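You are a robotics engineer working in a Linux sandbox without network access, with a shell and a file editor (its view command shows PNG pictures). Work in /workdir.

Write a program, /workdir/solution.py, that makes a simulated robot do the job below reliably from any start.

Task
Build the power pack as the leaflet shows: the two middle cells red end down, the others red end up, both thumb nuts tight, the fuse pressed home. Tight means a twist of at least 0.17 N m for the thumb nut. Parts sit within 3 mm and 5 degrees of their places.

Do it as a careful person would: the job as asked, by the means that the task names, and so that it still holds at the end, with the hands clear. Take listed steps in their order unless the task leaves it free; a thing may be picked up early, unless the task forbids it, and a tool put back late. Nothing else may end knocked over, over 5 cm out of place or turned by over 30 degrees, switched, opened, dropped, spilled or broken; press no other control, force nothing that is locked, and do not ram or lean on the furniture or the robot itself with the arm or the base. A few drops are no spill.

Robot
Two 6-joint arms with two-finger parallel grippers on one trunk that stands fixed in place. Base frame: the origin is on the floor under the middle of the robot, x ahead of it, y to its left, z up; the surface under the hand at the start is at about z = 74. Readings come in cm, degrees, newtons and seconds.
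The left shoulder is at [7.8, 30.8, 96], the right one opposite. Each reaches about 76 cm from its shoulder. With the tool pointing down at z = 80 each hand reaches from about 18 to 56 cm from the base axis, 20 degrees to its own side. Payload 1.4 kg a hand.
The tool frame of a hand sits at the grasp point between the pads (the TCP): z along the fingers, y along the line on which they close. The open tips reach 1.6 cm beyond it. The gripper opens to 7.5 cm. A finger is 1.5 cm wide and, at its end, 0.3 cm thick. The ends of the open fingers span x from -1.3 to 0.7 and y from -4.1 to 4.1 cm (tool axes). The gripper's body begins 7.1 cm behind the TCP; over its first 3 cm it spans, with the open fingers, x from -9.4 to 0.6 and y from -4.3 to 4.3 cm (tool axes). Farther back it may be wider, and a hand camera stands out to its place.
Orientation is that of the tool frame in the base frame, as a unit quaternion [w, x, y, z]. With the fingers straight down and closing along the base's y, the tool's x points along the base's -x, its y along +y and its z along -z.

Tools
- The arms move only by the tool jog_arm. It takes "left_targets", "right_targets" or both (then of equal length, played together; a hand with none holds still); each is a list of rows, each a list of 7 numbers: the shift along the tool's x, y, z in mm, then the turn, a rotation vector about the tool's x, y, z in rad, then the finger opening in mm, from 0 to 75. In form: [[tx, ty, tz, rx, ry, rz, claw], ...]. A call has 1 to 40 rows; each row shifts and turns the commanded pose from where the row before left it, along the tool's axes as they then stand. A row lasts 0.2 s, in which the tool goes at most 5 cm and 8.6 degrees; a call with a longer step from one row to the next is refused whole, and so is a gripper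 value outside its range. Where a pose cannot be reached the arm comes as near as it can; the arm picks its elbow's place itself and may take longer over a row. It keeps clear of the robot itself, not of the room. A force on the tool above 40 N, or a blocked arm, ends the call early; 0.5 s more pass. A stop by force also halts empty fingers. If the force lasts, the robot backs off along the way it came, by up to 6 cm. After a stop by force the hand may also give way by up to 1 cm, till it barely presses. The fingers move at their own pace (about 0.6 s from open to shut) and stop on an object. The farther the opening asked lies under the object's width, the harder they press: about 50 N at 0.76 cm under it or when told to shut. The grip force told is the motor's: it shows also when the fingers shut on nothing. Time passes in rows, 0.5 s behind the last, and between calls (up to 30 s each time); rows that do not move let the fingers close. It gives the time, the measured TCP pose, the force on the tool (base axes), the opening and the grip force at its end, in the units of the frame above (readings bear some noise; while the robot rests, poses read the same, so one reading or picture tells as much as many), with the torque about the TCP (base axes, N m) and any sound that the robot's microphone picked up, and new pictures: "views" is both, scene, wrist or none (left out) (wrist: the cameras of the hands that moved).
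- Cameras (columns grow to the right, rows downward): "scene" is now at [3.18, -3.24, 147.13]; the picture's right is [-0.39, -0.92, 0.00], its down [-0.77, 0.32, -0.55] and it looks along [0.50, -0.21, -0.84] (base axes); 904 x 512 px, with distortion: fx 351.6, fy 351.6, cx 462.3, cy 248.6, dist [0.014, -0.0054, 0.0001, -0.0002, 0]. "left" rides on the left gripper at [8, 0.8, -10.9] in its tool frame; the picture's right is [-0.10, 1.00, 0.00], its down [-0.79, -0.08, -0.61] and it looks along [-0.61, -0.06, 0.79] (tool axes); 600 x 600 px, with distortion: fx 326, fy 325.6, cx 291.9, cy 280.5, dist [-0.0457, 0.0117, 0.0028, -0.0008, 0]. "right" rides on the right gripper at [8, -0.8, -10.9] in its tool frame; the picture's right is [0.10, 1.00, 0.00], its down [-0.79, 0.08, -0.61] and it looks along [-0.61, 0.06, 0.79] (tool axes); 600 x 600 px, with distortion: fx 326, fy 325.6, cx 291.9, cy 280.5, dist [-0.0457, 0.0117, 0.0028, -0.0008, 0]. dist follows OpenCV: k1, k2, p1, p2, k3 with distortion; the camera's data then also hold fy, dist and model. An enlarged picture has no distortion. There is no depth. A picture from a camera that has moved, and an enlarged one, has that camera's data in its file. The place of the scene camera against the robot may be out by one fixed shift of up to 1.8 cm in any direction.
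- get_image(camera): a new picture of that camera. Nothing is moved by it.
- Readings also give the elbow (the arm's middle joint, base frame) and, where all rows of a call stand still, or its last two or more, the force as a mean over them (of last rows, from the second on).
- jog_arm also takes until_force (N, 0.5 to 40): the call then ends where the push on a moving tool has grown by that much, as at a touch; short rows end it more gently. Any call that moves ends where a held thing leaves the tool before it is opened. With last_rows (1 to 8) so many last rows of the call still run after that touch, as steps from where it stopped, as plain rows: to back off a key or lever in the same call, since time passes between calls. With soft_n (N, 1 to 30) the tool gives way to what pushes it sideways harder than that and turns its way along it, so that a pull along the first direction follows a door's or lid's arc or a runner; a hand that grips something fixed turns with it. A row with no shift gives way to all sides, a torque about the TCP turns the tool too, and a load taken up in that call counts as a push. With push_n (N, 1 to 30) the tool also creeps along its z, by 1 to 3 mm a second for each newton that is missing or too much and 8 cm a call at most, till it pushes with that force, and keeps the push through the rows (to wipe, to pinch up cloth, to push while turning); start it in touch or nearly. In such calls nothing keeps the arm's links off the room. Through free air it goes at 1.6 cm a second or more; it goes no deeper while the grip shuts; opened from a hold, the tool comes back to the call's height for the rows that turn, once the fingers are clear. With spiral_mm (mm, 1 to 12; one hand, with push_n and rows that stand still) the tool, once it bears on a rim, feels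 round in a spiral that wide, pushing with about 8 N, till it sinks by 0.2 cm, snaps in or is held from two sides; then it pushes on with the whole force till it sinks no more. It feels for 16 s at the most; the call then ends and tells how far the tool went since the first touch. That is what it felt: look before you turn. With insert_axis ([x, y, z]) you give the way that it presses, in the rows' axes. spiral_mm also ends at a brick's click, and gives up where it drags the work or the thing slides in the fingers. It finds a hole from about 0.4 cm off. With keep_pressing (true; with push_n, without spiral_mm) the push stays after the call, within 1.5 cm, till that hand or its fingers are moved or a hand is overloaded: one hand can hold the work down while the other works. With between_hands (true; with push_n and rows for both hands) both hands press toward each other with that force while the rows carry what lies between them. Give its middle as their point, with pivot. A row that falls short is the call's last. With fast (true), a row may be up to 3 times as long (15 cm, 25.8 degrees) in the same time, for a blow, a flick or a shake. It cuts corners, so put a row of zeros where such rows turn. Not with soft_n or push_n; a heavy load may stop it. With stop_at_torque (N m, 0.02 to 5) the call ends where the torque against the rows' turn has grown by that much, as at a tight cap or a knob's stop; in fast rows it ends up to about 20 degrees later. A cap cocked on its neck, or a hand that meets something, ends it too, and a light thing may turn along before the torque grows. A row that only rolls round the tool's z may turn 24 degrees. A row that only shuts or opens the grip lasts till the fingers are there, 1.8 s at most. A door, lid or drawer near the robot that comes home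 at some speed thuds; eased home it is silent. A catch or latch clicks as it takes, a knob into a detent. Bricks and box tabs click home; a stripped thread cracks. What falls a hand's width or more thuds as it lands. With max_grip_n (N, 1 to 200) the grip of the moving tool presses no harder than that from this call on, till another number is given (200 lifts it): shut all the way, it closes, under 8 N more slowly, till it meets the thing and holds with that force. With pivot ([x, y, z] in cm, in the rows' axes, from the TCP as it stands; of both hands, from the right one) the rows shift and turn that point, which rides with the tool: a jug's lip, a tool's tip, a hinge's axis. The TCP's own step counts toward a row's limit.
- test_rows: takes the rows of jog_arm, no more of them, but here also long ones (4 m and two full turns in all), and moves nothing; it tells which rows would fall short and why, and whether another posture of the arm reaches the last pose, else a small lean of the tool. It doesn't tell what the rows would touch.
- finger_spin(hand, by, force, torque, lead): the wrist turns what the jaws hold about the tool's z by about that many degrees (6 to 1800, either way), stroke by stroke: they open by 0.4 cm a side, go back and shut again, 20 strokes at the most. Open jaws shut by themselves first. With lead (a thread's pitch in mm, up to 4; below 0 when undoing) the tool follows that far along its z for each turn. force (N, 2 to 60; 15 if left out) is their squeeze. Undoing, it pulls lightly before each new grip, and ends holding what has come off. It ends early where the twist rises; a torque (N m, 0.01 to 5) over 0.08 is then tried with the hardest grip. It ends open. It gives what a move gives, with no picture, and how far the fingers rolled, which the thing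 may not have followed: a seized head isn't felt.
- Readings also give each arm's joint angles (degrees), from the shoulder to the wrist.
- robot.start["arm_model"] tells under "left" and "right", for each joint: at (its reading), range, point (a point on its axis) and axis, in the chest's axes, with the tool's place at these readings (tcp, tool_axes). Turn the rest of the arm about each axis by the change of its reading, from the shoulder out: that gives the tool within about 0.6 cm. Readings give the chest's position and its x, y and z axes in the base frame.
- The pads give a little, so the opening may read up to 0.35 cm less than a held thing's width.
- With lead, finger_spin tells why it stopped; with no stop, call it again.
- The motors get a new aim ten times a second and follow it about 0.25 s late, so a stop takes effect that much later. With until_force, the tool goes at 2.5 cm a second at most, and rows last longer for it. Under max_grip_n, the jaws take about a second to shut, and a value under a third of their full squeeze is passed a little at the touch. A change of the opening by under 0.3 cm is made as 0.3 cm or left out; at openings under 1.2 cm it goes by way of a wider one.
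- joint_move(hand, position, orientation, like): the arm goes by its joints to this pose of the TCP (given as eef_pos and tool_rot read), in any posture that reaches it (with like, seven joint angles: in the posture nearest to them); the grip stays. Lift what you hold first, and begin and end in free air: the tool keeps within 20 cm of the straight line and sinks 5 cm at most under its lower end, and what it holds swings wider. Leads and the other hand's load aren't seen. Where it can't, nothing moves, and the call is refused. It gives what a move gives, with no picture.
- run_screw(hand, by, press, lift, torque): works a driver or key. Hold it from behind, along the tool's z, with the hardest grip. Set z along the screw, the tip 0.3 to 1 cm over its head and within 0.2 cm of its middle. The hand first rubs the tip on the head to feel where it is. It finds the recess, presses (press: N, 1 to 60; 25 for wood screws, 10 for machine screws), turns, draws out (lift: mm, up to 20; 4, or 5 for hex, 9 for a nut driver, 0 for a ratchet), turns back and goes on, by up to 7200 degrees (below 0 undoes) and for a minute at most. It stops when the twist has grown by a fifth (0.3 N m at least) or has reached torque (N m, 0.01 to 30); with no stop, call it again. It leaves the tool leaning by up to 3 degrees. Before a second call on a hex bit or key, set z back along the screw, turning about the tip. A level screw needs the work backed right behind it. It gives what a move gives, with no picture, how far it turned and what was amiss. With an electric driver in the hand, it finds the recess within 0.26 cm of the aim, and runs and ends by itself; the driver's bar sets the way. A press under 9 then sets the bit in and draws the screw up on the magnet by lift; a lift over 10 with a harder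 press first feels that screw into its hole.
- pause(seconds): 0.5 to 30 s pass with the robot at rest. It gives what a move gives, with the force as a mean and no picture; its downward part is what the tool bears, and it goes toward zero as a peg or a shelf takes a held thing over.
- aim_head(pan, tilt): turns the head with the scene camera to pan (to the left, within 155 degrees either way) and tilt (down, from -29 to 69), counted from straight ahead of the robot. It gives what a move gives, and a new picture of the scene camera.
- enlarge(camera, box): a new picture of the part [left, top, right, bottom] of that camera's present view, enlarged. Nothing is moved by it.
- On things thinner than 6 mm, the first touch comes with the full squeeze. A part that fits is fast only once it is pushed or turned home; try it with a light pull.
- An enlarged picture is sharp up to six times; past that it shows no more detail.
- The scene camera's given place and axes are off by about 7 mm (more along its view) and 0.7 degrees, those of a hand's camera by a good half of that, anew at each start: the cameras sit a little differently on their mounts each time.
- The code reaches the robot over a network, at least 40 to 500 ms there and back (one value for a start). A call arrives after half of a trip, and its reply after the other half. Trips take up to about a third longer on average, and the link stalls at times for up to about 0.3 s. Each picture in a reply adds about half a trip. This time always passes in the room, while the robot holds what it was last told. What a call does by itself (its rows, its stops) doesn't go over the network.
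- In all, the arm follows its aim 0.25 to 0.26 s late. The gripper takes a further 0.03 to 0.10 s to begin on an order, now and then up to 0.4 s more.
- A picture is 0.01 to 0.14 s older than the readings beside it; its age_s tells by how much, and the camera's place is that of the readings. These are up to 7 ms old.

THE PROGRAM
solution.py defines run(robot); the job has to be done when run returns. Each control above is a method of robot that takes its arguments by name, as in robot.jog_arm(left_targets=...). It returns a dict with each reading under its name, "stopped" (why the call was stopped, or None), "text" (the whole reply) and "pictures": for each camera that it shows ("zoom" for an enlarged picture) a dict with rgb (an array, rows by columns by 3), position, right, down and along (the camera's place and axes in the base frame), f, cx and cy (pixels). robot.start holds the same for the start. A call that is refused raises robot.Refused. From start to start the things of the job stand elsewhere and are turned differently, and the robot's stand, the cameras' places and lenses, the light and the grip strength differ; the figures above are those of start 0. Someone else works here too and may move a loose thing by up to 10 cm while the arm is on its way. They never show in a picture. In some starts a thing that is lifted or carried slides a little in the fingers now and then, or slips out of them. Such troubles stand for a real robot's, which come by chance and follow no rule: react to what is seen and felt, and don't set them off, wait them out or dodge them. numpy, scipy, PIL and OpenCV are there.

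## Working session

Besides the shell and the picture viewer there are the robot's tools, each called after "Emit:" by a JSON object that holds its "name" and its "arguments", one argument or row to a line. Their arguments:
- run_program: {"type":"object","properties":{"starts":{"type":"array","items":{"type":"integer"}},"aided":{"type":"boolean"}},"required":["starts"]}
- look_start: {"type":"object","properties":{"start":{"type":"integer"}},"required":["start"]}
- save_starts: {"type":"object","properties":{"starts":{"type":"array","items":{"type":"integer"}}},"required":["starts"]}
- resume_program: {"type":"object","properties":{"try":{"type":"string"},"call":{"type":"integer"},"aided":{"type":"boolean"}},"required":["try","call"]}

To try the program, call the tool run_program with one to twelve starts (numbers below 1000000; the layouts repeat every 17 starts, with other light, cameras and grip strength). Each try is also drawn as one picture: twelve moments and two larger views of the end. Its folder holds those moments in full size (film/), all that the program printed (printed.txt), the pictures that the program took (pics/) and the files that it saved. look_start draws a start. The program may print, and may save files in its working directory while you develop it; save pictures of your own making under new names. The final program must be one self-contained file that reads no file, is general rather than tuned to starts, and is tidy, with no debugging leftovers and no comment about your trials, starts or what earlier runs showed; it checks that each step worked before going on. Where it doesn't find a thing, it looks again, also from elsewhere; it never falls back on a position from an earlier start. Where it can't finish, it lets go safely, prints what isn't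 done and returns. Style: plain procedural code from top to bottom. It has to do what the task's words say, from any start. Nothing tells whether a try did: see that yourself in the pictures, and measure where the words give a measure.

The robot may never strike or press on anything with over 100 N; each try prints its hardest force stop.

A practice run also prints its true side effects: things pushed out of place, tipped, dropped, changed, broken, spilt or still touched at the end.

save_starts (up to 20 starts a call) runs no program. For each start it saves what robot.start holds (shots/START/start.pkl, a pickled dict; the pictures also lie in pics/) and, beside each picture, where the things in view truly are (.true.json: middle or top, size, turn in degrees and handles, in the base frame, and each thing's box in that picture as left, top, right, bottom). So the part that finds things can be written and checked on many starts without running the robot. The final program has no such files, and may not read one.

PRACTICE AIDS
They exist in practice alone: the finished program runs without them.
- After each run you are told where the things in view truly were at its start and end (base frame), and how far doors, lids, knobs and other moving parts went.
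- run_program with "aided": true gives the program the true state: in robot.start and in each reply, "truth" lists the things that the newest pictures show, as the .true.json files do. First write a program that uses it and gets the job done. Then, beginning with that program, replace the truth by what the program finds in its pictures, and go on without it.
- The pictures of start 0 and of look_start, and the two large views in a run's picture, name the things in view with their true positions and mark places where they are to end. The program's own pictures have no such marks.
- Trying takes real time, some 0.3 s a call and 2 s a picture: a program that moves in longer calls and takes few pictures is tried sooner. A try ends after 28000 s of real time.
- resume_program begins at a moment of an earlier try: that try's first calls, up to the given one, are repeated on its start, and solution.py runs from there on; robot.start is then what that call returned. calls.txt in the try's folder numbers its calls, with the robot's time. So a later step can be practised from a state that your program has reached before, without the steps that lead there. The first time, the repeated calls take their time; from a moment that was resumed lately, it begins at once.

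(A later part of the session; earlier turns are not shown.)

```bash
cd /workdir/dev; cat src/k_nut.py src/l_base.py src/m_run.py
```

```text
# ----------------------------------------------------------------------------- screwing a nut down
# The pack stands loose on the table. While a nut is wrung tight, the hand bears down on it, or the pack would turn along.

PITCH, NUT_HOME, SNUG, TIGHT = 0.1, 8.65, 0.125, 0.28


def on_nut(nut, turn, height=0.0):
    """The tool's pose on a nut that sits on its rod, turned clockwise by turn."""
    return nut["pose"] @ pose(pointing(-turn), (0, 0, 0.62 + TIP + height))


def stroke_ends(bench, hand, nut):
    """The first and the last turn of the longest stroke that a hand can make round a nut."""
    around, poses = obstacles(bench, pack(bench)), {turn: on_nut(nut, turn) for turn in range(0, 360, 4)}
    rolls = sorted((inverse(hand, T)[5], turn) for turn, T in poses.items()
                   if min(room(hand, lifted(T, z)) for z in (0, 2.5)) > 6 and gap(hand_at(T, 4), around) > 1)
    rolls = np.reshape(rolls, (-1, 2))
    turns = max(np.split(rolls[:, 1], np.flatnonzero(np.diff(rolls[:, 0]) > 9) + 1), key=len)
    return turns[:1].sum() + np.array([0, 4 * max(len(turns) - 1, 0)])


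def swing(arm, nut, turns, heights=(0,), press=0.0):
    """Rolls the hand round a nut from one turn to another, through a series of heights.

    While it presses on the nut it goes slowly, so as not to drag the pack about."""
    n = int(abs(turns[1] - turns[0]) / (7.2 if press else 15)) + 3
    pace = np.minimum(1, np.minimum(np.arange(n) + 1, np.arange(n)[::-1] + 0.7) / 2.5)
    path = [inverse(arm["hand"], on_nut(nut, np.interp(s, (0, 1), turns), np.interp(s, np.linspace(0, 1, len(heights)), heights)))
            for s in np.cumsum(pace) / pace.sum()]
    need(all(q is not None for q in path), "the nut is out of the %s arm's reach" % arm["hand"])
    stopped = drive(arm, path, fast=not press, free=not press, press=press)
    need(not stopped, "the hand on the nut was stopped: %s" % stopped)


def turn_of(arm, nut, ends):
    """How far round a nut the hand stands, counted like the ends of its stroke."""
    R = (inv(on_nut(nut, ends.mean())) @ tool(arm))[:3, :3]
    return ends.mean() + np.degrees(np.arctan2(R[1, 0], R[0, 0]))


def see_nut(bench, arm, nut, swung=0):
    """Measures the pose of the pack, which may have swung round the nut by so many degrees, and the nut's height on its rod."""
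    picture, shape = close_look(bench, arm, [bench["base"], nut], 0.7), pack_shape(bench)
    fits, others = [], in_sight(picture, nut["pose"], 15, company(bench, pack(bench)))
    for turn in range(0, int(swung), 7):
        T = nut["pose"] @ pose(rz(-turn)) @ inv(nut["pose"]) @ bench["base"]["pose"]
        fits.append(fit(picture, shape, T, nut["pose"], (0.4, 0.4, 0.15, 0.5, 0.5, 4), others))
        if fits[-1][1] > 0.62:
            break
    if fits:
        set_base(bench, max(fits, key=lambda f: f[1])[0])
    see_pack(bench, picture, 1.5)
    others = in_sight(picture, nut["pose"], 2, company(bench, [nut]))
    starts = [lifted(nut["pose"], NUT_HOME + height - nut["seat"][2, 3]) for height in (0.05, 0.3, 0.55)]
    T, score = max((fit(picture, NUT, A, A, (0.05, 0.05, 0.2, 0.5, 0.5, 0.5), others, (0.2,)) for A in starts), key=lambda f: f[1])
    need(score > 0.4, "the nut is not seen on its rod")
    nut.update(seat=lifted(nut["seat"], T[2, 3] - nut["pose"][2, 3]), pose=lifted(nut["pose"], T[2, 3] - nut["pose"][2, 3]))


def is_tight(twists):
    """Whether the twists that were felt since a nut got snug show it to be tight."""
    return len(twists) > 2 and np.mean(twists[-2:]) > TIGHT or len(twists) > 9 and np.mean(twists[-6:]) > TIGHT - 0.06


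def screw_on(arm, nut, ends):
    """Turns the gripped nut to the end of the stroke, or till it is tight: the nearer to its seat, the shorter the steps."""
    turn, twists, press = ends[0], nut["twists"], 6
    while turn < ends[1] and not is_tight(twists) and len(twists) < 13 and arm["width"] > 1.9:
        while twists and press < 26:
            press += 10
            swing(arm, nut, (turn, turn), press=press)
        left = nut["seat"][2, 3] - NUT_HOME - PITCH * (turn - ends[0]) / 360
        last, turn = turn, min(turn + (4 if twists else max(30, 360 * (left - 0.2) / PITCH)), ends[1])
        swing(arm, nut, (last, turn), press=press)
        twists.append(arm["reply"][arm["hand"] + "_ft_torque"][2])
        if np.mean(twists[-3:]) < SNUG:
            twists.clear()
            press = 6


def tighten(bench, step):
    """Screws a step's nut down till it is tight, and looks whether it is down."""
    nut = max((thing for thing in mounted(bench) if thing["kind"] == "nut"), key=lambda t: t["seat"][0, 3] * step["seat"][0, 3])
    nut["twists"] = nut.get("twists", [])[-3:]
    arm = max(bench["arms"], key=lambda a: np.ptp(stroke_ends(bench, a["hand"], nut)) - np.linalg.norm(tool(a) - nut["pose"]))
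    ends, arm["claw"] = stroke_ends(bench, arm["hand"], nut), 3.9
    need(np.ptp(ends) > 40, "no hand has room to turn the nut")
    travel(bench, arm, on_nut(nut, ends[0], 2.5))
    see_nut(bench, arm, nut)
    for _ in range(int(3600 / np.ptp(ends)) + 4):
        if is_tight(nut["twists"]) or len(nut["twists"]) > 12:
            break
        ends = stroke_ends(bench, arm["hand"], nut)
        for _ in range(2):
            miss = difference(tool(arm), on_nut(nut, ends[0]))
            if np.linalg.norm(miss[:3]) > 0.27 or abs(miss[5]) > 0.1:
                swing(arm, nut, (turn_of(arm, nut, ends), ends[0]), (max(miss[2], 0.6), 0.5, 0))
        set_fingers(arm, 0)
        need(arm["width"] > 1.9, "the fingers did not shut on the nut")
        try:
            screw_on(arm, nut, ends)
        finally:
            drive(arm, [arm["q"]], 1, free=False)
            arm["claw"] = 3.9
        turn = turn_of(arm, nut, ends)
        swing(arm, nut, (turn, ends[0]), (0.2, 0.5, 0.5, 0.5, 0.5, 0))
        see_nut(bench, arm, nut, turn - ends[0] + 8)
    glide(arm, lifted(tool(arm), 2.5), 7)
    need(is_tight(nut["twists"]), "the nut does not get tight")
    need(nut["seat"][2, 3] < NUT_HOME + 0.25, "the nut has jammed before it is down")


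# ----------------------------------------------------------------------------- drawing the base near

def awkwardness(T):
    """How hard it is for the hands to work on a base at T; nil where all of it lies well within reach."""
    x, y, _ = move_points(T, [(*at, 0) for at in POSTS + SOCKETS]).T
    return max(np.hypot(x - 6, 30 - abs(y)).max() - 42, 0) ** 2 / 4 + max(29 - x.min(), 0) ** 2 / 3


def slide_path(A, B):
    d = difference(A, B)
    n = int(max(np.linalg.norm(d[:3]) / 1.5, np.degrees(abs(d[5])) / 8)) + 1
    return [nudge(A, d * k / n) for k in range(n + 1)]


def plan_slide(bench):
    """The base's poses on the way to the best place for the work, and the parts that lie in that way."""
    start, things = bench["base"]["pose"], standing(bench, pack(bench))
    rim = np.argwhere(cv2.morphologyEx(bench["bare"], cv2.MORPH_GRADIENT, np.ones((2, 2))))[::3, ::-1] / MAP_SCALE + MAP_CORNER
    clouds = [move_points(thing["pose"], kind_body(thing["kind"])["points"])[::3, :2] for thing in things] + [rim]
    points, firsts = np.concatenate(clouds), np.cumsum([0] + [len(cloud) for cloud in clouds[:-1]])
    tolls = np.array([{"board": 2.5, "frame": 1.5}.get(t["kind"], 1) if t["kind"] in GRIPS else 99 for t in things] + [99])

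    def gaps(T):
        return np.minimum.reduceat((abs((points - T[:2, 3]) @ T[:2, :2]) - BASE[0]["corners"].max(0)[:2]).max(1), firsts)

    options, at_start = [], gaps(start)
    for x, y, turn in itertools.product(np.arange(29, 46, 1.5), np.arange(-24, 25, 1.5), (0, -12, 12, -25, 25, -45, 45, -70, 70)):
        T = pose(rz(turn) @ start[:3, :3], (x, y, start[2, 3]))
        options.append((awkwardness(T) + 1.2 + np.linalg.norm(T[:3, 3] - start[:3, 3]) / 20 + (turn / 40) ** 2, T))
    best = (awkwardness(start), [], [])
    for cost, T in sorted(options, key=lambda option: option[0]):
        if cost >= best[0]:
            break
        path = slide_path(start, T)
        hit = np.any([gaps(P) < np.minimum(1.4, at_start - 0.3 + 0.12 * k) for k, P in enumerate(path)], axis=0)
        hit |= gaps(T) < np.where(tolls < 99, 2.0, 0)
        if cost + tolls[hit].sum() < best[0]:
            best = (cost + tolls[hit].sum(), path, [thing for thing, bad in zip(things, hit) if bad])
    return best[1:]


def slide_base(bench, path):
    """Takes the base by a post and slides it over the table, as far along a path as one grip will go."""
    base, around, options = bench["base"], obstacles(bench, pack(bench)), []
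    for hand, grip in itertools.product(SIDE, GRIPS["base"]):
        plan = stance(hand, "base", base["pose"], grip, obstacles(bench), 2.0, 8)
        poses = [T @ grip["tool"] for T in path] if plan else []
        poses = list(itertools.takewhile(lambda T: room(hand, T) > 3 and gap(hand_at(T, 3), around) > 0.8, poses))
        while poses and room(hand, lifted(poses[-1], 8, -poses[-1][:3, 2])) < 1:
            poses.pop()
        if len(poses) > 1:
            options.append((plan["cost"] + strain(min(room(hand, T) for T in poses)) + 3 * (len(path) - len(poses)), plan, len(poses)))
    need(options, "no hand can draw the base nearer")
    _, plan, count = min(options, key=lambda option: option[0])
    arm, grip = bench["arms"][plan["hand"] == "left"], plan["grip"]
    arm["claw"] = grip["width"] + 2.0
    bench["tried"].append(grip)
    travel(bench, arm, lifted(plan["tool"], 8, plan["up"]))
    see_pack(bench, close_look(bench, arm, [base], 2.0), 2.0)
    grasp(arm, base, grip, base["pose"] @ grip["tool"], plan["up"], 8)
    end = pose(path[count - 1][:3, :3] @ path[0][:3, :3].T @ base["pose"][:3, :3], np.r_[path[count - 1][:2, 3], base["pose"][2, 3]])
    joints = [inverse(arm["hand"], T @ inv(arm["hold"])) for T in slide_path(base["pose"], end)[1:]]
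    stopped = drive(arm, paced(arm, [q for q in joints if q is not None], 4), free=False)
    set_base(bench, level(tool(arm) @ arm["hold"]))
    release(arm, -tool(arm)[:3, 2], 8, 2.0)
    see_pack(bench, close_look(bench, arm, [base], 3.0), 3.0)
    need(not stopped, "the base does not slide")


def shut_in(bench, T):
    """The loose parts that the finished pack at T would keep the hands from."""
    built = [moved(kind_body(step["kind"]), T @ step["seat"]) for step in STEPS[:-1]] + [moved(kind_body("base"), T)]
    near = [thing for thing in standing(bench, pack(bench)) if thing["kind"] in GRIPS
            and np.linalg.norm(thing["pose"][:2, 3] - T[:2, 3]) < 20]
    picks = [best_pick(thing["kind"], thing["pose"], obstacles(bench, [thing] + pack(bench)) + built) for thing in near]
    return [thing for thing, pick in zip(near, picks) if not pick]


def set_aside(bench, parts, T):
    """Moves one of these parts to where it is not in the way, and at hand for a base at T."""
    picks = [(best_pick(part["kind"], part["pose"], obstacles(bench, [part])), part) for part in parts]
    picks = [(plan, part) for plan, part in picks if plan]
    need(picks or holder(bench), "what lies in the way cannot be picked up")
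    arm = holder(bench) or pick_up(bench, *min(picks, key=lambda pick: pick[0]["total"])[::-1])
    step = [step for step in STEPS if step["kind"] == arm["held"]["kind"]][-1]
    put_down(bench, arm, make_job(bench, step["kind"], T @ step["seat"], step["rise"]))


def ready_base(bench):
    """Brings the base to where the hands can work on it, after clearing the way."""
    if not holder(bench):
        hunt(bench, [kind for kind in COUNTS if kind in GRIPS])
    for _ in range(14):
        path, parts = plan_slide(bench)
        end = (path or [bench["base"]["pose"]])[-1]
        parts = parts or shut_in(bench, end)
        bench["reserved"] *= 0
        for T, margin in [(T, 1) for T in path] + [(end, 4)]:
            footprint(move_points(T, prism(outline_box(8.15 + margin, 4.43 + margin), 0, 1, "none", step=9)["corners"]), bench["reserved"])
        if parts or holder(bench):
            set_aside(bench, parts, end)
        elif path:
            slide_base(bench, path)
        else:
            return
    raise Trouble("the base does not get within reach")


# ----------------------------------------------------------------------------- keeping track of the bench

def open_bench(robot, arms):
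    """Parks the arms, calibrates them and the head's camera by the base, and finds all things."""
    for arm in arms:
        move(arm, between(arm["q"], park_pose(arm["hand"])), 20)
    picture = prepare(overview(robot))
    seen = spot(picture, "base", [], table_top(picture), spread=(2, 2, 2, 0.7, 0.7, 8), least=0.6)
    need(seen, "the base is not in sight")
    base = dict(kind="base", pose=calibrate(arms, level(seen[0])))
    bench = dict(robot=robot, arms=arms, base=base, things=[base], head_error=base["pose"] @ inv(seen[0]),
                 reserved=np.zeros(MAP_SIZE[::-1], np.uint8))
    chart_bench(bench, dict(picture, frame=bench["head_error"] @ picture["frame"]))
    return bench


def missing(bench, kinds):
    return [kind for kind in kinds if sum(thing["kind"] == kind for thing in bench["things"]) < COUNTS[kind]]


def hunt(bench, kinds):
    """Looks over the table from both sides with the hands' cameras, until the parts of these kinds are found."""
    for x, y in ((28, -3), (28, 3), (50, -8), (50, 8), (34, -30), (34, 28), (55, -35), (55, 25)):
        arm = bench["arms"][y > 0]
        for q in sighting_poses(arm["hand"], np.array([x, y, TABLE]), 2):
            if not missing(bench, kinds):
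                return
            if gap(hand_at(forward(arm["hand"], q), 7.5), obstacles(bench)) > 2.5:
                arm["claw"] = 7.5
                travel(bench, arm, forward(arm["hand"], q))
                find_missing(bench, hand_picture(arm, 0, 0, np.inf), kinds)


def survey(bench):
    """Looks from the head whether all is where it was, and for what is not."""
    picture = prepare(overview(bench["robot"]))
    picture["frame"] = bench["head_error"] @ picture["frame"]
    shape, rest, T = pack_shape(bench), company(bench, pack(bench)), bench["base"]["pose"]
    found, score = track(picture, shape, T, (0,), 1.0, rest, (1, 1, 0.3, 0.5, 0.5, 3))
    if score < 0.6:
        found, score = max((found, score), track(picture, shape, T, range(-45, 46, 9), 11, [], (1, 1, 0.3, 0.5, 0.5, 5), slack=0.4),
                           key=lambda f: f[1])
    if score > 0.45 and np.linalg.norm(found - T) > 0.6:
        set_base(bench, level(found))
    for thing in standing(bench, pack(bench)):
        if thing["kind"] in COUNTS:
            hidden = len(contour(shape_of(thing), inv(picture["frame"]) @ thing["pose"],
                                 in_sight(picture, thing["pose"], 8, company(bench, [thing])))[0]) < 30
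            seen = dict(thing)
            if not locate(dict(bench, things=company(bench, [thing])), picture, seen, 1.0) and not hidden:
                forget(bench, thing)
            elif np.linalg.norm((middle_of(seen) - middle_of(thing))[:2]) > 0.8:
                thing.update(seen)
    find_missing(bench, picture, COUNTS)


def clear_hands(bench):
    """Notes what has slipped out of the fingers, lifts the hands off the work and parks them."""
    for arm in bench["arms"]:
        set_fingers(arm, arm["claw"])
        if arm["held"] and arm["width"] < max(arm["grip"]["width"] - 0.7, 0.35):
            forget(bench, arm["held"])
            arm["held"] = None
        if not arm["held"] and arm["claw"] == 0:
            set_fingers(arm, arm["width"] + 1.0)
        if tool(arm)[2, 3] < TABLE + 16:
            T = forward(arm["hand"], raised(arm["hand"], arm["q"], tool(arm)[2, 3] + 6))
            drive(arm, paced(arm, straight(arm["hand"], tool(arm), T) or [inverse(arm["hand"], T)], 6))
    for arm in bench["arms"]:
        park(bench, arm)


def persist(bench, action, *details):
    """Does a piece of the work. After trouble, it takes stock and tries again, and shuns the grips that have failed.

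    Tells whether it is done."""
    for grip in itertools.chain(*GRIPS.values()):
        grip["doubt"] = 0.0
    for attempt in range(7):
        bench["tried"] = []
        try:
            if attempt:
                clear_hands(bench)
                survey(bench)
            if attempt > 1 and holder(bench):
                put_down(bench, holder(bench))
            action(bench, *details)
            return True
        except (Trouble, bench["robot"].Refused) as trouble:
            print("Trouble:", trouble)
            for grip in bench["tried"]:
                grip["doubt"] += 0.6
    return False


def let_go(bench):
    """Puts down what is still held, and takes the hands away from the work."""
    for _ in range(3):
        try:
            clear_hands(bench)
            if not holder(bench):
                return
            put_down(bench, holder(bench))
        except (Trouble, bench["robot"].Refused) as trouble:
            print("Trouble:", trouble)


# ----------------------------------------------------------------------------- the job

def run(robot):
    arms, bench = [make_arm(robot, hand) for hand in ("right", "left")], None
    work = [("set up the base", ready_base, ())]
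    for step in STEPS:
        work.append(("fit the " + step["name"], seat_part, (step,)))
        work += [("tighten the " + step["name"], tighten, (step,))] * (step["kind"] == "nut")
    for _ in range(3):
        try:
            bench = bench or open_bench(robot, arms)
        except Trouble as trouble:
            print("Trouble:", trouble)
    while bench and work and persist(bench, work[0][1], *work[0][2]):
        work.pop(0)
    if bench:
        let_go(bench)
    print("Not done: " + ", ".join(name for name, _, _ in work) if work else "The pack is built.")
```

```bash
cd /workdir/dev; cat src/g_scene.py src/f_calib.py src/d_kin.py
```

```text
# ----------------------------------------------------------------------------- the view from the head

BENCH = np.array([(x, y, TABLE) for x in (16, 45, 74) for y in (-58, 36)] + [(72, 0, TABLE + 30)])


def overview(robot):
    """One sharp picture of the bench, pieced together from enlargements of the head's view."""
    wide = robot.aim_head(pan=-8, tilt=52)["pictures"]["scene"]
    height, width = wide["rgb"].shape[:2]
    uv = project(wide, move_points(inv(camera_frame(wide)), BENCH))
    low, high = np.maximum(uv.min(0), 0), np.minimum(uv.max(0), (width, height))
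    zoom, tile = 3, (high - low) / 2
    f, centre = zoom * wide["f"], zoom * (np.array([wide["cx"], wide["cy"]]) - low)
    size = tuple((zoom * (high - low)).astype(int).tolist())
    total, weight = np.zeros(size[::-1] + (3,), np.float32), np.full(size[::-1] + (1,), 1e-6, np.float32)
    for corner in itertools.product((0, 1), repeat=2):
        box = np.r_[low + tile * corner - 6, low + tile * corner + tile + 6].clip(0, (width, height) * 2)
        piece = robot.enlarge(camera="scene", box=box.astype(int).tolist())["pictures"]["zoom"]
        k = f / piece["f"]
        M = np.array([(k, 0, centre[0] - k * piece["cx"]), (0, k, centre[1] - k * piece["cy"])])
        layers = cv2.warpAffine(np.dstack([piece["rgb"], np.ones(piece["rgb"].shape[:2])]).astype(np.float32), M, size)
        total, weight = total + layers[..., :3], weight + layers[..., 3:]
    return dict(wide, rgb=total / weight, f=f, cx=centre[0], cy=centre[1])


# ----------------------------------------------------------------------------- finding things
# A thing is a dict with its kind and its pose. For each kind: its shape, the turn about z after which it is the
# same again, and the ways it may lie on the table, each with the solid whose colour gives it away.

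def lying(solid, R=None, height=0.0):
    return dict(solid=solid, pose=pose(R, (0, 0, height)))


KINDS = {
    "base": dict(shape=BASE, period=360, ways=[lying(BASE[2])]),
    "leaflet": dict(shape=LEAFLET, period=360, ways=[]),
    "rest": dict(shape=REST, period=360, ways=[lying(REST[0])]),
    "holder": dict(shape=HOLDER, period=180, ways=[lying(HOLDER[1])]),
    "frame": dict(shape=FRAME, period=180, ways=[lying(FRAME[1])]),
    "board": dict(shape=BOARD, period=360, ways=[lying(BOARD[0], rx(roll), 0.5) for roll in (0, -30, 30)]),
    "wide cap": dict(shape=WIDE, period=180, ways=[lying(WIDE[0])]),
    "narrow cap": dict(shape=NARROW, period=180, ways=[lying(NARROW[0])]),
    "fuse": dict(shape=FUSE, period=180, ways=[lying(FUSE[0], rx(90), 0.45)]),
    "cell": dict(shape=CELL, period=0, ways=[lying(CELL[1], height=0.2), lying(CELL[0], ry(90), 0.92)]),
    "nut": dict(shape=NUT, period=0, ways=[lying(NUT[0])]),
}
COUNTS = {"board": 1, "rest": 1, "wide cap": 1, "narrow cap": 1, "cell": 6, "holder": 1, "frame": 1, "fuse": 1, "nut": 2}
SUPPORT = {"cell": "holder", "holder": "cell", "board": "rest", "rest": "board"}
MAP_CORNER, MAP_SIZE, MAP_SCALE = np.array([14.0, -64.0]), (272, 432), 4


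def shape_of(thing):
    return KINDS[thing["kind"]]["shape"]


def middle_of(thing):
    corners = corners_of(shape_of(thing), thing["pose"])
    return (corners.min(0) + corners.max(0)) / 2


def plan_view(picture, height):
    """The picture as a map of the level plane at this height over the table."""
    x, y = np.meshgrid(*(np.arange(n) / MAP_SCALE + c for n, c in zip(MAP_SIZE, MAP_CORNER)))
    uv = project(picture, move_points(inv(picture["frame"]), np.dstack([x, y, np.full(x.shape, TABLE + height)])))
    return sample(picture["image"], uv) * in_picture(picture, uv)[..., None]


def footprint(corners, mask=None):
    """Marks on a map the ground below these corners."""
    mask = np.zeros(MAP_SIZE[::-1], np.uint8) if mask is None else mask
    outline = cv2.convexHull(((corners[:, :2] - MAP_CORNER) * MAP_SCALE).round().astype(np.int32))
    return cv2.fillConvexPoly(mask, outline, 1)


def lightness(view):
    light = view.mean(2)
    return light / (np.median(light[light > 0]) if light.any() else 1.0)


def bare_ground(picture):
    """A map of where the picture shows an even grey, as of the bare table."""
    view = plan_view(picture, 0)
    light = cv2.GaussianBlur(lightness(view), (0, 0), 0.8)
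    slope = np.hypot(*np.gradient(np.log(light + 0.1)))
    return ((likeness(view)[..., COLOURS.index("grey")] > 0.9) & (light > 0.6) & (slope < 0.035)).astype(np.uint8)


def largest_patch(mask):
    _, labels, stats, _ = cv2.connectedComponentsWithStats(cv2.morphologyEx(mask, cv2.MORPH_OPEN, np.ones((7, 7))))
    return (labels == 1 + stats[1:, cv2.CC_STAT_AREA].argmax()).astype(np.uint8)


def table_top(picture):
    """A map of the ground behind the table's front edge."""
    patch = largest_patch(bare_ground(picture))
    return np.maximum.accumulate(np.broadcast_to(patch.max(0), patch.shape), axis=1)


def image_on_table(picture, thing):
    """The places on the table that lie behind a thing's corners, as the camera sees them."""
    eye = picture["frame"][:3, 3]
    rays = corners_of([s for s in shape_of(thing) if s["colour"] != "none"], thing["pose"]) - eye
    return eye + rays * (TABLE - eye[2]) / rays[:, 2:]


def colour_peaks(picture, way, ground, count):
    """The poses on this ground at which a patch of colour best fills the outline of a way's solid."""
    solid = way["solid"]
    corners, colour = move_points(way["pose"], solid["corners"]), solid["colour"]
    centre = corners.mean(0)
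    view = plan_view(picture, (centre[2] + corners[:, 2].max()) / 2)
    amount, light = likeness(view)[..., COLOURS.index(colour)] * ground, lightness(view)
    known = np.ones_like(light)
    if colour == "black":
        amount *= np.clip((0.6 - light) / 0.1, 0, 1) * (light > 0)
    if colour == "white":
        known = (amount * (light > 0.45)).astype(np.float32)
        amount = np.log(light + 0.01) / 0.3

    def mean_under(kernel):
        share = cv2.filter2D(known, -1, kernel / kernel.sum())
        return cv2.filter2D((amount * known).astype(np.float32), -1, kernel / kernel.sum()) / np.maximum(share, 0.01), share

    half, yaws, answers = int((solid["radius"] + 1.2) * MAP_SCALE), range(0, 180, 10), []
    for yaw in yaws:
        outline = (((corners - centre) @ rz(yaw).T)[:, :2] * MAP_SCALE + half).round().astype(np.int32)
        inside = cv2.fillConvexPoly(np.zeros((2 * half + 1,) * 2, np.float32), cv2.convexHull(outline), 1)
        around = cv2.dilate(inside, np.ones((9, 9)))
        for x, y, r in solid["holes"] if colour == "white" else ():
            cv2.circle(inside, (rz(yaw)[:2, :2] @ (x, y) * MAP_SCALE + half).round().astype(int).tolist(), int(r * MAP_SCALE), 0, -1)
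        (within, seen), (beyond, seen_around) = mean_under(inside), mean_under(around - inside)
        answers.append((within - beyond) * seen * seen_around)
    best, turn = np.max(answers, 0), np.argmax(answers, 0)
    rows, columns = np.nonzero((best == cv2.dilate(best, np.ones((7, 7)))) & (best > 0.12) & (ground > 0))
    return [(np.r_[MAP_CORNER + np.array([columns[k], rows[k]]) / MAP_SCALE, TABLE], yaws[turn[rows[k], columns[k]]],
             pose(p=-centre * (1, 1, 0)) @ way["pose"]) for k in np.argsort(-best[rows, columns])[:count]]


def in_sight(picture, T, radius, things):
    """The solids, in the camera's frame, that are seen in about the same direction as a ball at T."""
    view = inv(picture["frame"])
    centre = (view @ T)[:3, 3]
    solids = []
    for s in [s for thing in things for s in placed(shape_of(thing), view @ thing["pose"])]:
        middle = move_points(s["frame"], s["middle"])
        apart = np.linalg.norm(unit(middle) - unit(centre))
        if apart < s["radius"] / np.linalg.norm(middle) + radius / np.linalg.norm(centre):
            solids.append(s)
    return solids + placed(ROBOT_PLATE, view) + picture.get("own", [])


def fit(picture, shape, T, about, spread, others, reaches=(0.6, 0.25)):
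    """Refines a pose in the robot's frame, which may be off by spread along and about the axes of the frame about."""
    local, expected = inv(about) @ T, inv(picture["frame"]) @ about
    A = expected
    for reach in reaches:
        A, score, count = refine(picture, placed(shape, local), A, expected, spread, others, reach)
    return rigid(picture["frame"] @ A @ local), score * min(1.0, count / 25)


def track(picture, shape, T, turns, reach, things, spread, axes=np.eye(3), slack=0.25):
    """Finds a shape near pose T, shifted within the xy plane of the axes and turned about their z.

    Gives its pose and its score."""
    view, corners = inv(picture["frame"]), corners_of(shape, np.eye(4))
    middle = (corners.min(0) + corners.max(0)) / 2
    about = pose(axes, move_points(T, middle))
    others = in_sight(picture, about, np.linalg.norm(corners - middle, axis=1).max() + reach, things)
    starts = [view @ about @ pose(rz(turn)) @ inv(about) @ T for turn in turns]
    best = (T, 0.0)
    for _, A in search(picture, shape, starts, grid(reach, slack) @ (view[:3, :3] @ axes).T, others, slack, 4):
        A = picture["frame"] @ A
        found = fit(picture, shape, A, pose(axes, move_points(A, middle)), spread, others, (2.5 * slack, 0.25))
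        best = max(best, found, key=lambda f: f[1])
        if best[1] > 0.85:
            break
    return best


def leeway(kind):
    """How far the height and tilt of a part on the table may differ from what is expected."""
    return {"board": (1, 1, 0.6, 8, 8, 8), "cell": (1, 1, 0.2, 0.7, 0.7, 8)}.get(kind, (1, 1, 0.1, 0.7, 0.7, 8))


def spot(picture, kind, things, table, count=1, spread=None, least=0.58):
    """Looks on the table for up to count more things of a kind, apart from those known. Gives their poses."""
    taken = np.zeros(MAP_SIZE[::-1], np.uint8)
    for thing in things:
        if thing["kind"] != SUPPORT.get(kind) and thing["pose"][2, 3] < TABLE + 4:
            footprint(corners_of(shape_of(thing), thing["pose"]), taken)
    found = []
    for way in KINDS[kind]["ways"]:
        if sum(score > 0.8 for _, score in found) >= count:
            break
        turns = [turn + more for turn in (0, 90, 180, 270) for more in (-14, -7, 0, 7, 14)]
        if way["pose"][2, 2] ** 2 > 0.99:
            turns = [turn for turn in turns if turn < KINDS[kind]["period"] - 20] or [0]
        for place, yaw, T in colour_peaks(picture, way, table * (1 - taken), count + 5):
            if sum(score > 0.8 for _, score in found) >= count:
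                break
            reach, slack = (4.5, 0.4) if way["solid"]["radius"] > 5 else (1.2, 0.25)
            found.append(track(picture, KINDS[kind]["shape"], pose(rz(yaw), place) @ T, turns, reach, things,
                               spread or leeway(kind), slack=slack))
            found.sort(key=lambda f: -f[1])
            places = [middle_of(dict(kind=kind, pose=T)) for T, _ in found]
            found = [f for k, f in enumerate(found) if all(np.linalg.norm(places[k] - p) > 1.6 for p in places[:k])]
    return [T for T, score in found[:count] if score > least]


def level(T):
    """A pose that stands flat on the table below T."""
    return pose(rz(np.degrees(np.arctan2(T[1, 0], T[0, 0]))), (T[0, 3], T[1, 3], TABLE))


def chart_bench(bench, picture):
    """Finds the leaflet, the table top and all things on it, and notes where the table is bare."""
    things, table = bench["things"], table_top(picture)
    T, score = track(picture, LEAFLET, pose(p=things[0]["pose"][:3, 3] + (12, 0, 0)), range(-12, 13, 4), 22, things,
                     (2, 2, 0.1, 0.5, 0.5, 4), slack=0.7)
    if score > 0.5:
        things.append(dict(kind="leaflet", pose=T))
        table *= 1 - cv2.dilate(footprint(image_on_table(picture, things[-1])), np.ones((3, 3)))
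    bench["table"] = table
    find_missing(bench, picture, COUNTS)
    bare = bare_ground(picture)
    for thing in things:
        shade = np.r_[image_on_table(picture, thing), corners_of(shape_of(thing), thing["pose"])]
        bare |= cv2.dilate(footprint(shade), np.ones((17, 17))) * (thing["kind"] != "leaflet")
    bench["bare"] = largest_patch(cv2.medianBlur(bare, 7) * table)


def find_missing(bench, picture, kinds):
    """Looks in a picture for the things of these kinds that are not known yet."""
    for kind in kinds:
        missing = COUNTS[kind] - sum(thing["kind"] == kind for thing in bench["things"])
        if missing:
            found = spot(picture, kind, bench["things"], bench["table"], missing)
            bench["things"] += [dict(kind=kind, pose=T) for T in found]


# ----------------------------------------------------------------------------- looking with the hands

SIGHT = unit(np.array([-0.42, 0.0, 0.91]))


def corners_of(shape, T):
    return np.concatenate([move_points(T @ s["frame"], s["corners"]) for s in shape])


def grid(reach, step, heights=(0.0,)):
    ticks = np.arange(-round(reach / step), round(reach / step) + 1) * step
    return np.array([(x, y, z) for x in ticks for y in ticks for z in heights if np.hypot(x, y) <= reach + step / 2])


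def hand_picture(arm, u, v, half):
    """A square from a hand's camera, enlarged, with the camera's calibrated pose and the fingers that are in the way."""
    size = min(arm["lens"]["rgb"].shape[:2])
    half = int(np.clip(half, size / 8, size / 2))
    u, v = np.clip((u, v), half, size - half).astype(int).tolist()
    reply = arm["robot"].enlarge(camera=arm["hand"], box=[u - half, v - half, u + half, v + half])
    picture = prepare(reply["pictures"]["zoom"])
    own = placed(hand_outline(round(arm["width"], 1)), inv(arm["mount"]))
    return dict(picture, frame=tool(arm) @ arm["mount"], own=own, covered=coverage(picture, own))


@functools.lru_cache(200)
def hand_outline(opening):
    return fingers(opening + 0.1, 0.1) + PALM


def look(arm, points, margin=1.5):
    """A picture from a hand's camera that takes in these places."""
    lens = arm["lens"]
    seen = move_points(inv(tool(arm) @ arm["mount"]), points)
    uv = np.clip(project(lens, seen), 0, lens["rgb"].shape[0])
    half = np.ptp(uv, axis=0).max() / 2 + margin * lens["f"] / max(seen[:, 2].mean(), 5)
    return hand_picture(arm, *(uv.min(0) + uv.max(0)) / 2, half)


def coverage(picture, solids):
    """Marks the pixels that these solids, given in the camera's frame, cover."""
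    mask = np.zeros(picture["image"].shape[:2], np.float32)
    for s in solids:
        corners = move_points(s["frame"], s["corners"])
        corners = corners[corners[:, 2] > 0.5]
        if len(corners) > 2:
            cv2.fillConvexPoly(mask, cv2.convexHull(project(picture, corners).clip(-4000, 4000).astype(np.int32)), 1)
    return mask


def sighting_poses(hand, target, count):
    """Joint angles, as unlike each other as may be, from which a hand's camera sees a target from the robot's side."""
    options = []
    bearing = np.degrees(np.arctan2(target[1] - 30 * SIDE[hand], target[0] - 6))
    for turn, lean, sway, height in itertools.product(range(-90, 91, 15), (-10, 5, 20, 35), (-15, 0, 15), (17, 21)):
        R = rz(bearing + turn) @ rx(sway) @ pointing(0, lean)
        sight, camera = R @ SIGHT, R @ (8, 0, -10.9)
        distance = (TABLE + height + camera[2] - target[2]) / max(-sight[2], 0.01)
        T = pose(R, target - distance * sight - camera)
        front = move_points(T, hand_body(7.5)["points"])[:, 0].max()
        if distance < 40 and room(hand, T) > 6 and T[0, 3] > 20 and front < target[0] + 5 and T[1, 3] * SIDE[hand] > -18:
            options.append(inverse(hand, T))
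    if len(options) <= count:
        return options
    options = np.array(options)
    chosen = [options[np.argmin(np.linalg.norm(options - options.mean(0), axis=1))]]
    while len(chosen) < count:
        apart = np.linalg.norm((options[:, None] - np.array(chosen)) * (1, 1, 1, 1, 1, 0.7), axis=2)
        chosen.append(options[apart.min(1).argmax()])
    return sorted(chosen, key=lambda q: q[5] * SIDE[hand])


def find_fingers(arm, pictures):
    """Sets the camera's place on the hand from the fingers' outline in pictures with different backgrounds."""
    picture = dict(pictures[0], image=np.percentile([p["image"] for p in pictures], 75, axis=0).astype(np.float32))
    del picture["covered"]
    shape, expected = fingertips(), inv(arm["mount"])
    T = search(picture, shape, [expected], grid(1.0, 0.1, (-1, -0.5, 0, 0.5, 1)), slack=0.12, keep=1)[0][1]
    T, score, _ = refine(picture, shape, T, expected, (0.5, 0.5, 0.5, 0.02, 0.02, 0.02), reach=0.3)
    arm["fingers"] = (T, np.array([0.06, 0.04, 0.1])) if score > 0.6 else (expected, np.full(3, 0.35))


def solve_offsets(arms, sightings, base):
    """Fits the joints' offsets, the cameras' mounts and the base's place to all sightings of the base."""

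    def unpack(x):
        fits = {arm["hand"]: (v[:6], inv(nudge(arm["fingers"][0], np.r_[v[6:9], np.radians(v[9:])])))
                for arm, v in zip(arms, x[4:].reshape(-1, 12))}
        return fits, pose(p=x[:3]) @ base @ pose(rz(x[3]))

    def misses(x):
        fits, place = unpack(x)
        out = [x[:4] / (0.7, 0.7, 0.03, 0.4)]
        out += [v / np.r_[[2.5] * 6, arm["fingers"][1], [0.3] * 3] for arm, v in zip(arms, x[4:].reshape(-1, 12))]
        for hand, read, seen in sightings:
            d = difference(forward(hand, read + fits[hand][0]) @ fits[hand][1] @ seen, place)
            out.append(np.r_[d[:3] / (0.06, 0.06, 0.08), np.degrees(d[3:]) / 0.25])
        return np.concatenate(out)

    result = least_squares(misses, np.zeros(4 + 12 * len(arms)), loss="soft_l1", f_scale=2)
    fits, place = unpack(result.x)
    for arm in arms:
        offset, arm["mount"] = fits[arm["hand"]]
        arm["q"] = arm["q"] - arm["offset"] + offset
        arm["offset"][:] = offset
    return place, float(np.sqrt(np.mean(result.fun[-6 * len(sightings):] ** 2)))


def park_pose(hand):
    return inverse(hand, pose(pointing(0), (22, 45 * SIDE[hand], 100)))


def calibrate(arms, base):
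    """Looks at the base from several postures of each arm to learn where the hands and cameras truly are."""
    sightings, expected = [], base
    for arm in arms:
        arm.update(q=arm["q"] - arm["offset"], mount=arm["given_mount"], fingers=(inv(arm["given_mount"]), np.full(3, 0.35)))
        arm["offset"][:] = 0
    for arm in arms:
        lens, pictures, before = arm["lens"], [], len(sightings)
        for q in sighting_poses(arm["hand"], base[:3, 3] + 2 * UP, 5):
            drive(arm, paced(arm, between(arm["q"], q), 20))
            picture = hand_picture(arm, lens["cx"], lens["cy"] - 0.2 * lens["f"], 0.58 * lens["f"])
            pictures.append(picture)
            view = inv(picture["frame"])
            starts = [view @ expected @ pose(rz(turn)) for turn in (-6, 0, 6)]
            fits = []
            for _, T in search(picture, BASE, starts, grid(5, 0.3, (-2, 0, 2)), slack=0.3, keep=2):
                for reach in (1.0, 0.3):
                    T, score, _ = refine(picture, BASE, T, T, (2, 2, 2, 4, 4, 4), picture["own"], reach)
                fits.append((score, T))
            score, T = max(fits, key=lambda fit: fit[0])
            if score > 0.6:
                sightings.append((arm["hand"], arm["q"] - arm["offset"], T))
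                expected, _ = solve_offsets(arms, sightings, base)
        drive(arm, paced(arm, between(arm["q"], park_pose(arm["hand"])), 20))
        need(len(sightings) >= before + 3, "the %s hand's camera does not see the base" % arm["hand"])
        find_fingers(arm, pictures)
    place, misfit = solve_offsets(arms, sightings, base)
    need(misfit < 3.5, "the looks at the base do not agree")
    return place


# ----------------------------------------------------------------------------- the arms' geometry
# Joint angles are counted as on the right arm, with the wrist's sideways joint from its middle.
# The true angles are the readings plus OFFSET, which is found by calibration.

SIDE = {"left": 1, "right": -1}
OTHER = {"left": "right", "right": "left"}
LOW = np.array([-120, -60, 24, -86, -84, -115.0])
HIGH = np.array([120, 112, 171, 86, 84, 115.0])
OFFSET = {hand: np.zeros(6) for hand in SIDE}
AXES = (2, 1, 1, 1, 0, 2)


def link_frames(hand, q):
    """The frames of the six joints and of the tool."""
    steps = [pose(rz(q[0]), (6, 30 * SIDE[hand], 96)), pose(ry(q[1]), (2, 0, 0)), pose(ry(q[2]), (0, 0, 26.4)),
             pose(ry(q[3]), (-6, 0, 24.5)), pose(rx(q[4]), (0, 0, 7.4)), pose(rz(q[5])), pose(p=(4.4, 0, 16.625))]
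    frames = [steps[0]]
    for step in steps[1:]:
        frames.append(frames[-1] @ step)
    return frames


def forward(hand, q):
    return link_frames(hand, q)[-1]


def jacobian(hand, q):
    """The tool's shift (cm) and turn (degrees) in base axes for a degree of each joint."""
    frames = link_frames(hand, q)
    axes = np.array([F[:3, a] for F, a in zip(frames, AXES)])
    arms = frames[-1][:3, 3] - np.array([F[:3, 3] for F in frames[:6]])
    return np.r_[np.radians(np.cross(axes, arms).T), axes.T]


def inverse(hand, T):
    """The joint angles for a tool pose, or None where it is too far."""
    wrist = T[:3, 3] - T[:3, :3] @ (4.4, 0, 16.625) - (6, 30 * SIDE[hand], 96)
    q1 = np.degrees(np.arctan2(wrist[1], wrist[0]))
    M = rz(-q1) @ T[:3, :3]
    pitch = np.degrees(np.arctan2(M[0, 2], M[2, 2])) % 360
    q5 = np.degrees(np.arcsin(np.clip(-M[1, 2], -1, 1)))
    N = (ry(pitch) @ rx(q5)).T @ M
    out = np.hypot(wrist[0], wrist[1]) - 2 - 7.4 * np.sin(np.radians(pitch))
    up = wrist[2] - 7.4 * np.cos(np.radians(pitch))
    forearm = np.hypot(24.5, 6)
    c = (out ** 2 + up ** 2 - 26.4 ** 2 - forearm ** 2) / (2 * 26.4 * forearm)
    if abs(c) > 1:
        return None
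    bend = np.arccos(c)
    q2 = np.degrees(np.arctan2(out, up) - np.arctan2(forearm * np.sin(bend), 26.4 + forearm * c))
    q3 = np.degrees(bend + np.arctan2(6, 24.5))
    return np.array([q1, q2, q3, pitch - q2 - q3, q5, np.degrees(np.arctan2(N[1, 0], N[0, 0]))])


def room(hand, T):
    """How many degrees the joints keep from their limits at a tool pose; negative where it is out of reach."""
    q = inverse(hand, T)
    return -90.0 if q is None else float(np.minimum(q - OFFSET[hand] - LOW, HIGH + OFFSET[hand] - q).min())


def pointing(yaw, lean=0.0):
    """The tool pointing down with its camera toward -x, its tip leaning away from the camera, then turned by yaw."""
    return rz(yaw) @ ry(180 - lean)


def read_pose(reply, hand):
    w, x, y, z = reply[hand + "_tool_rot"]
    return pose(Rotation.from_quat([x, y, z, w]).as_matrix(), reply[hand + "_eef_pos"])
```

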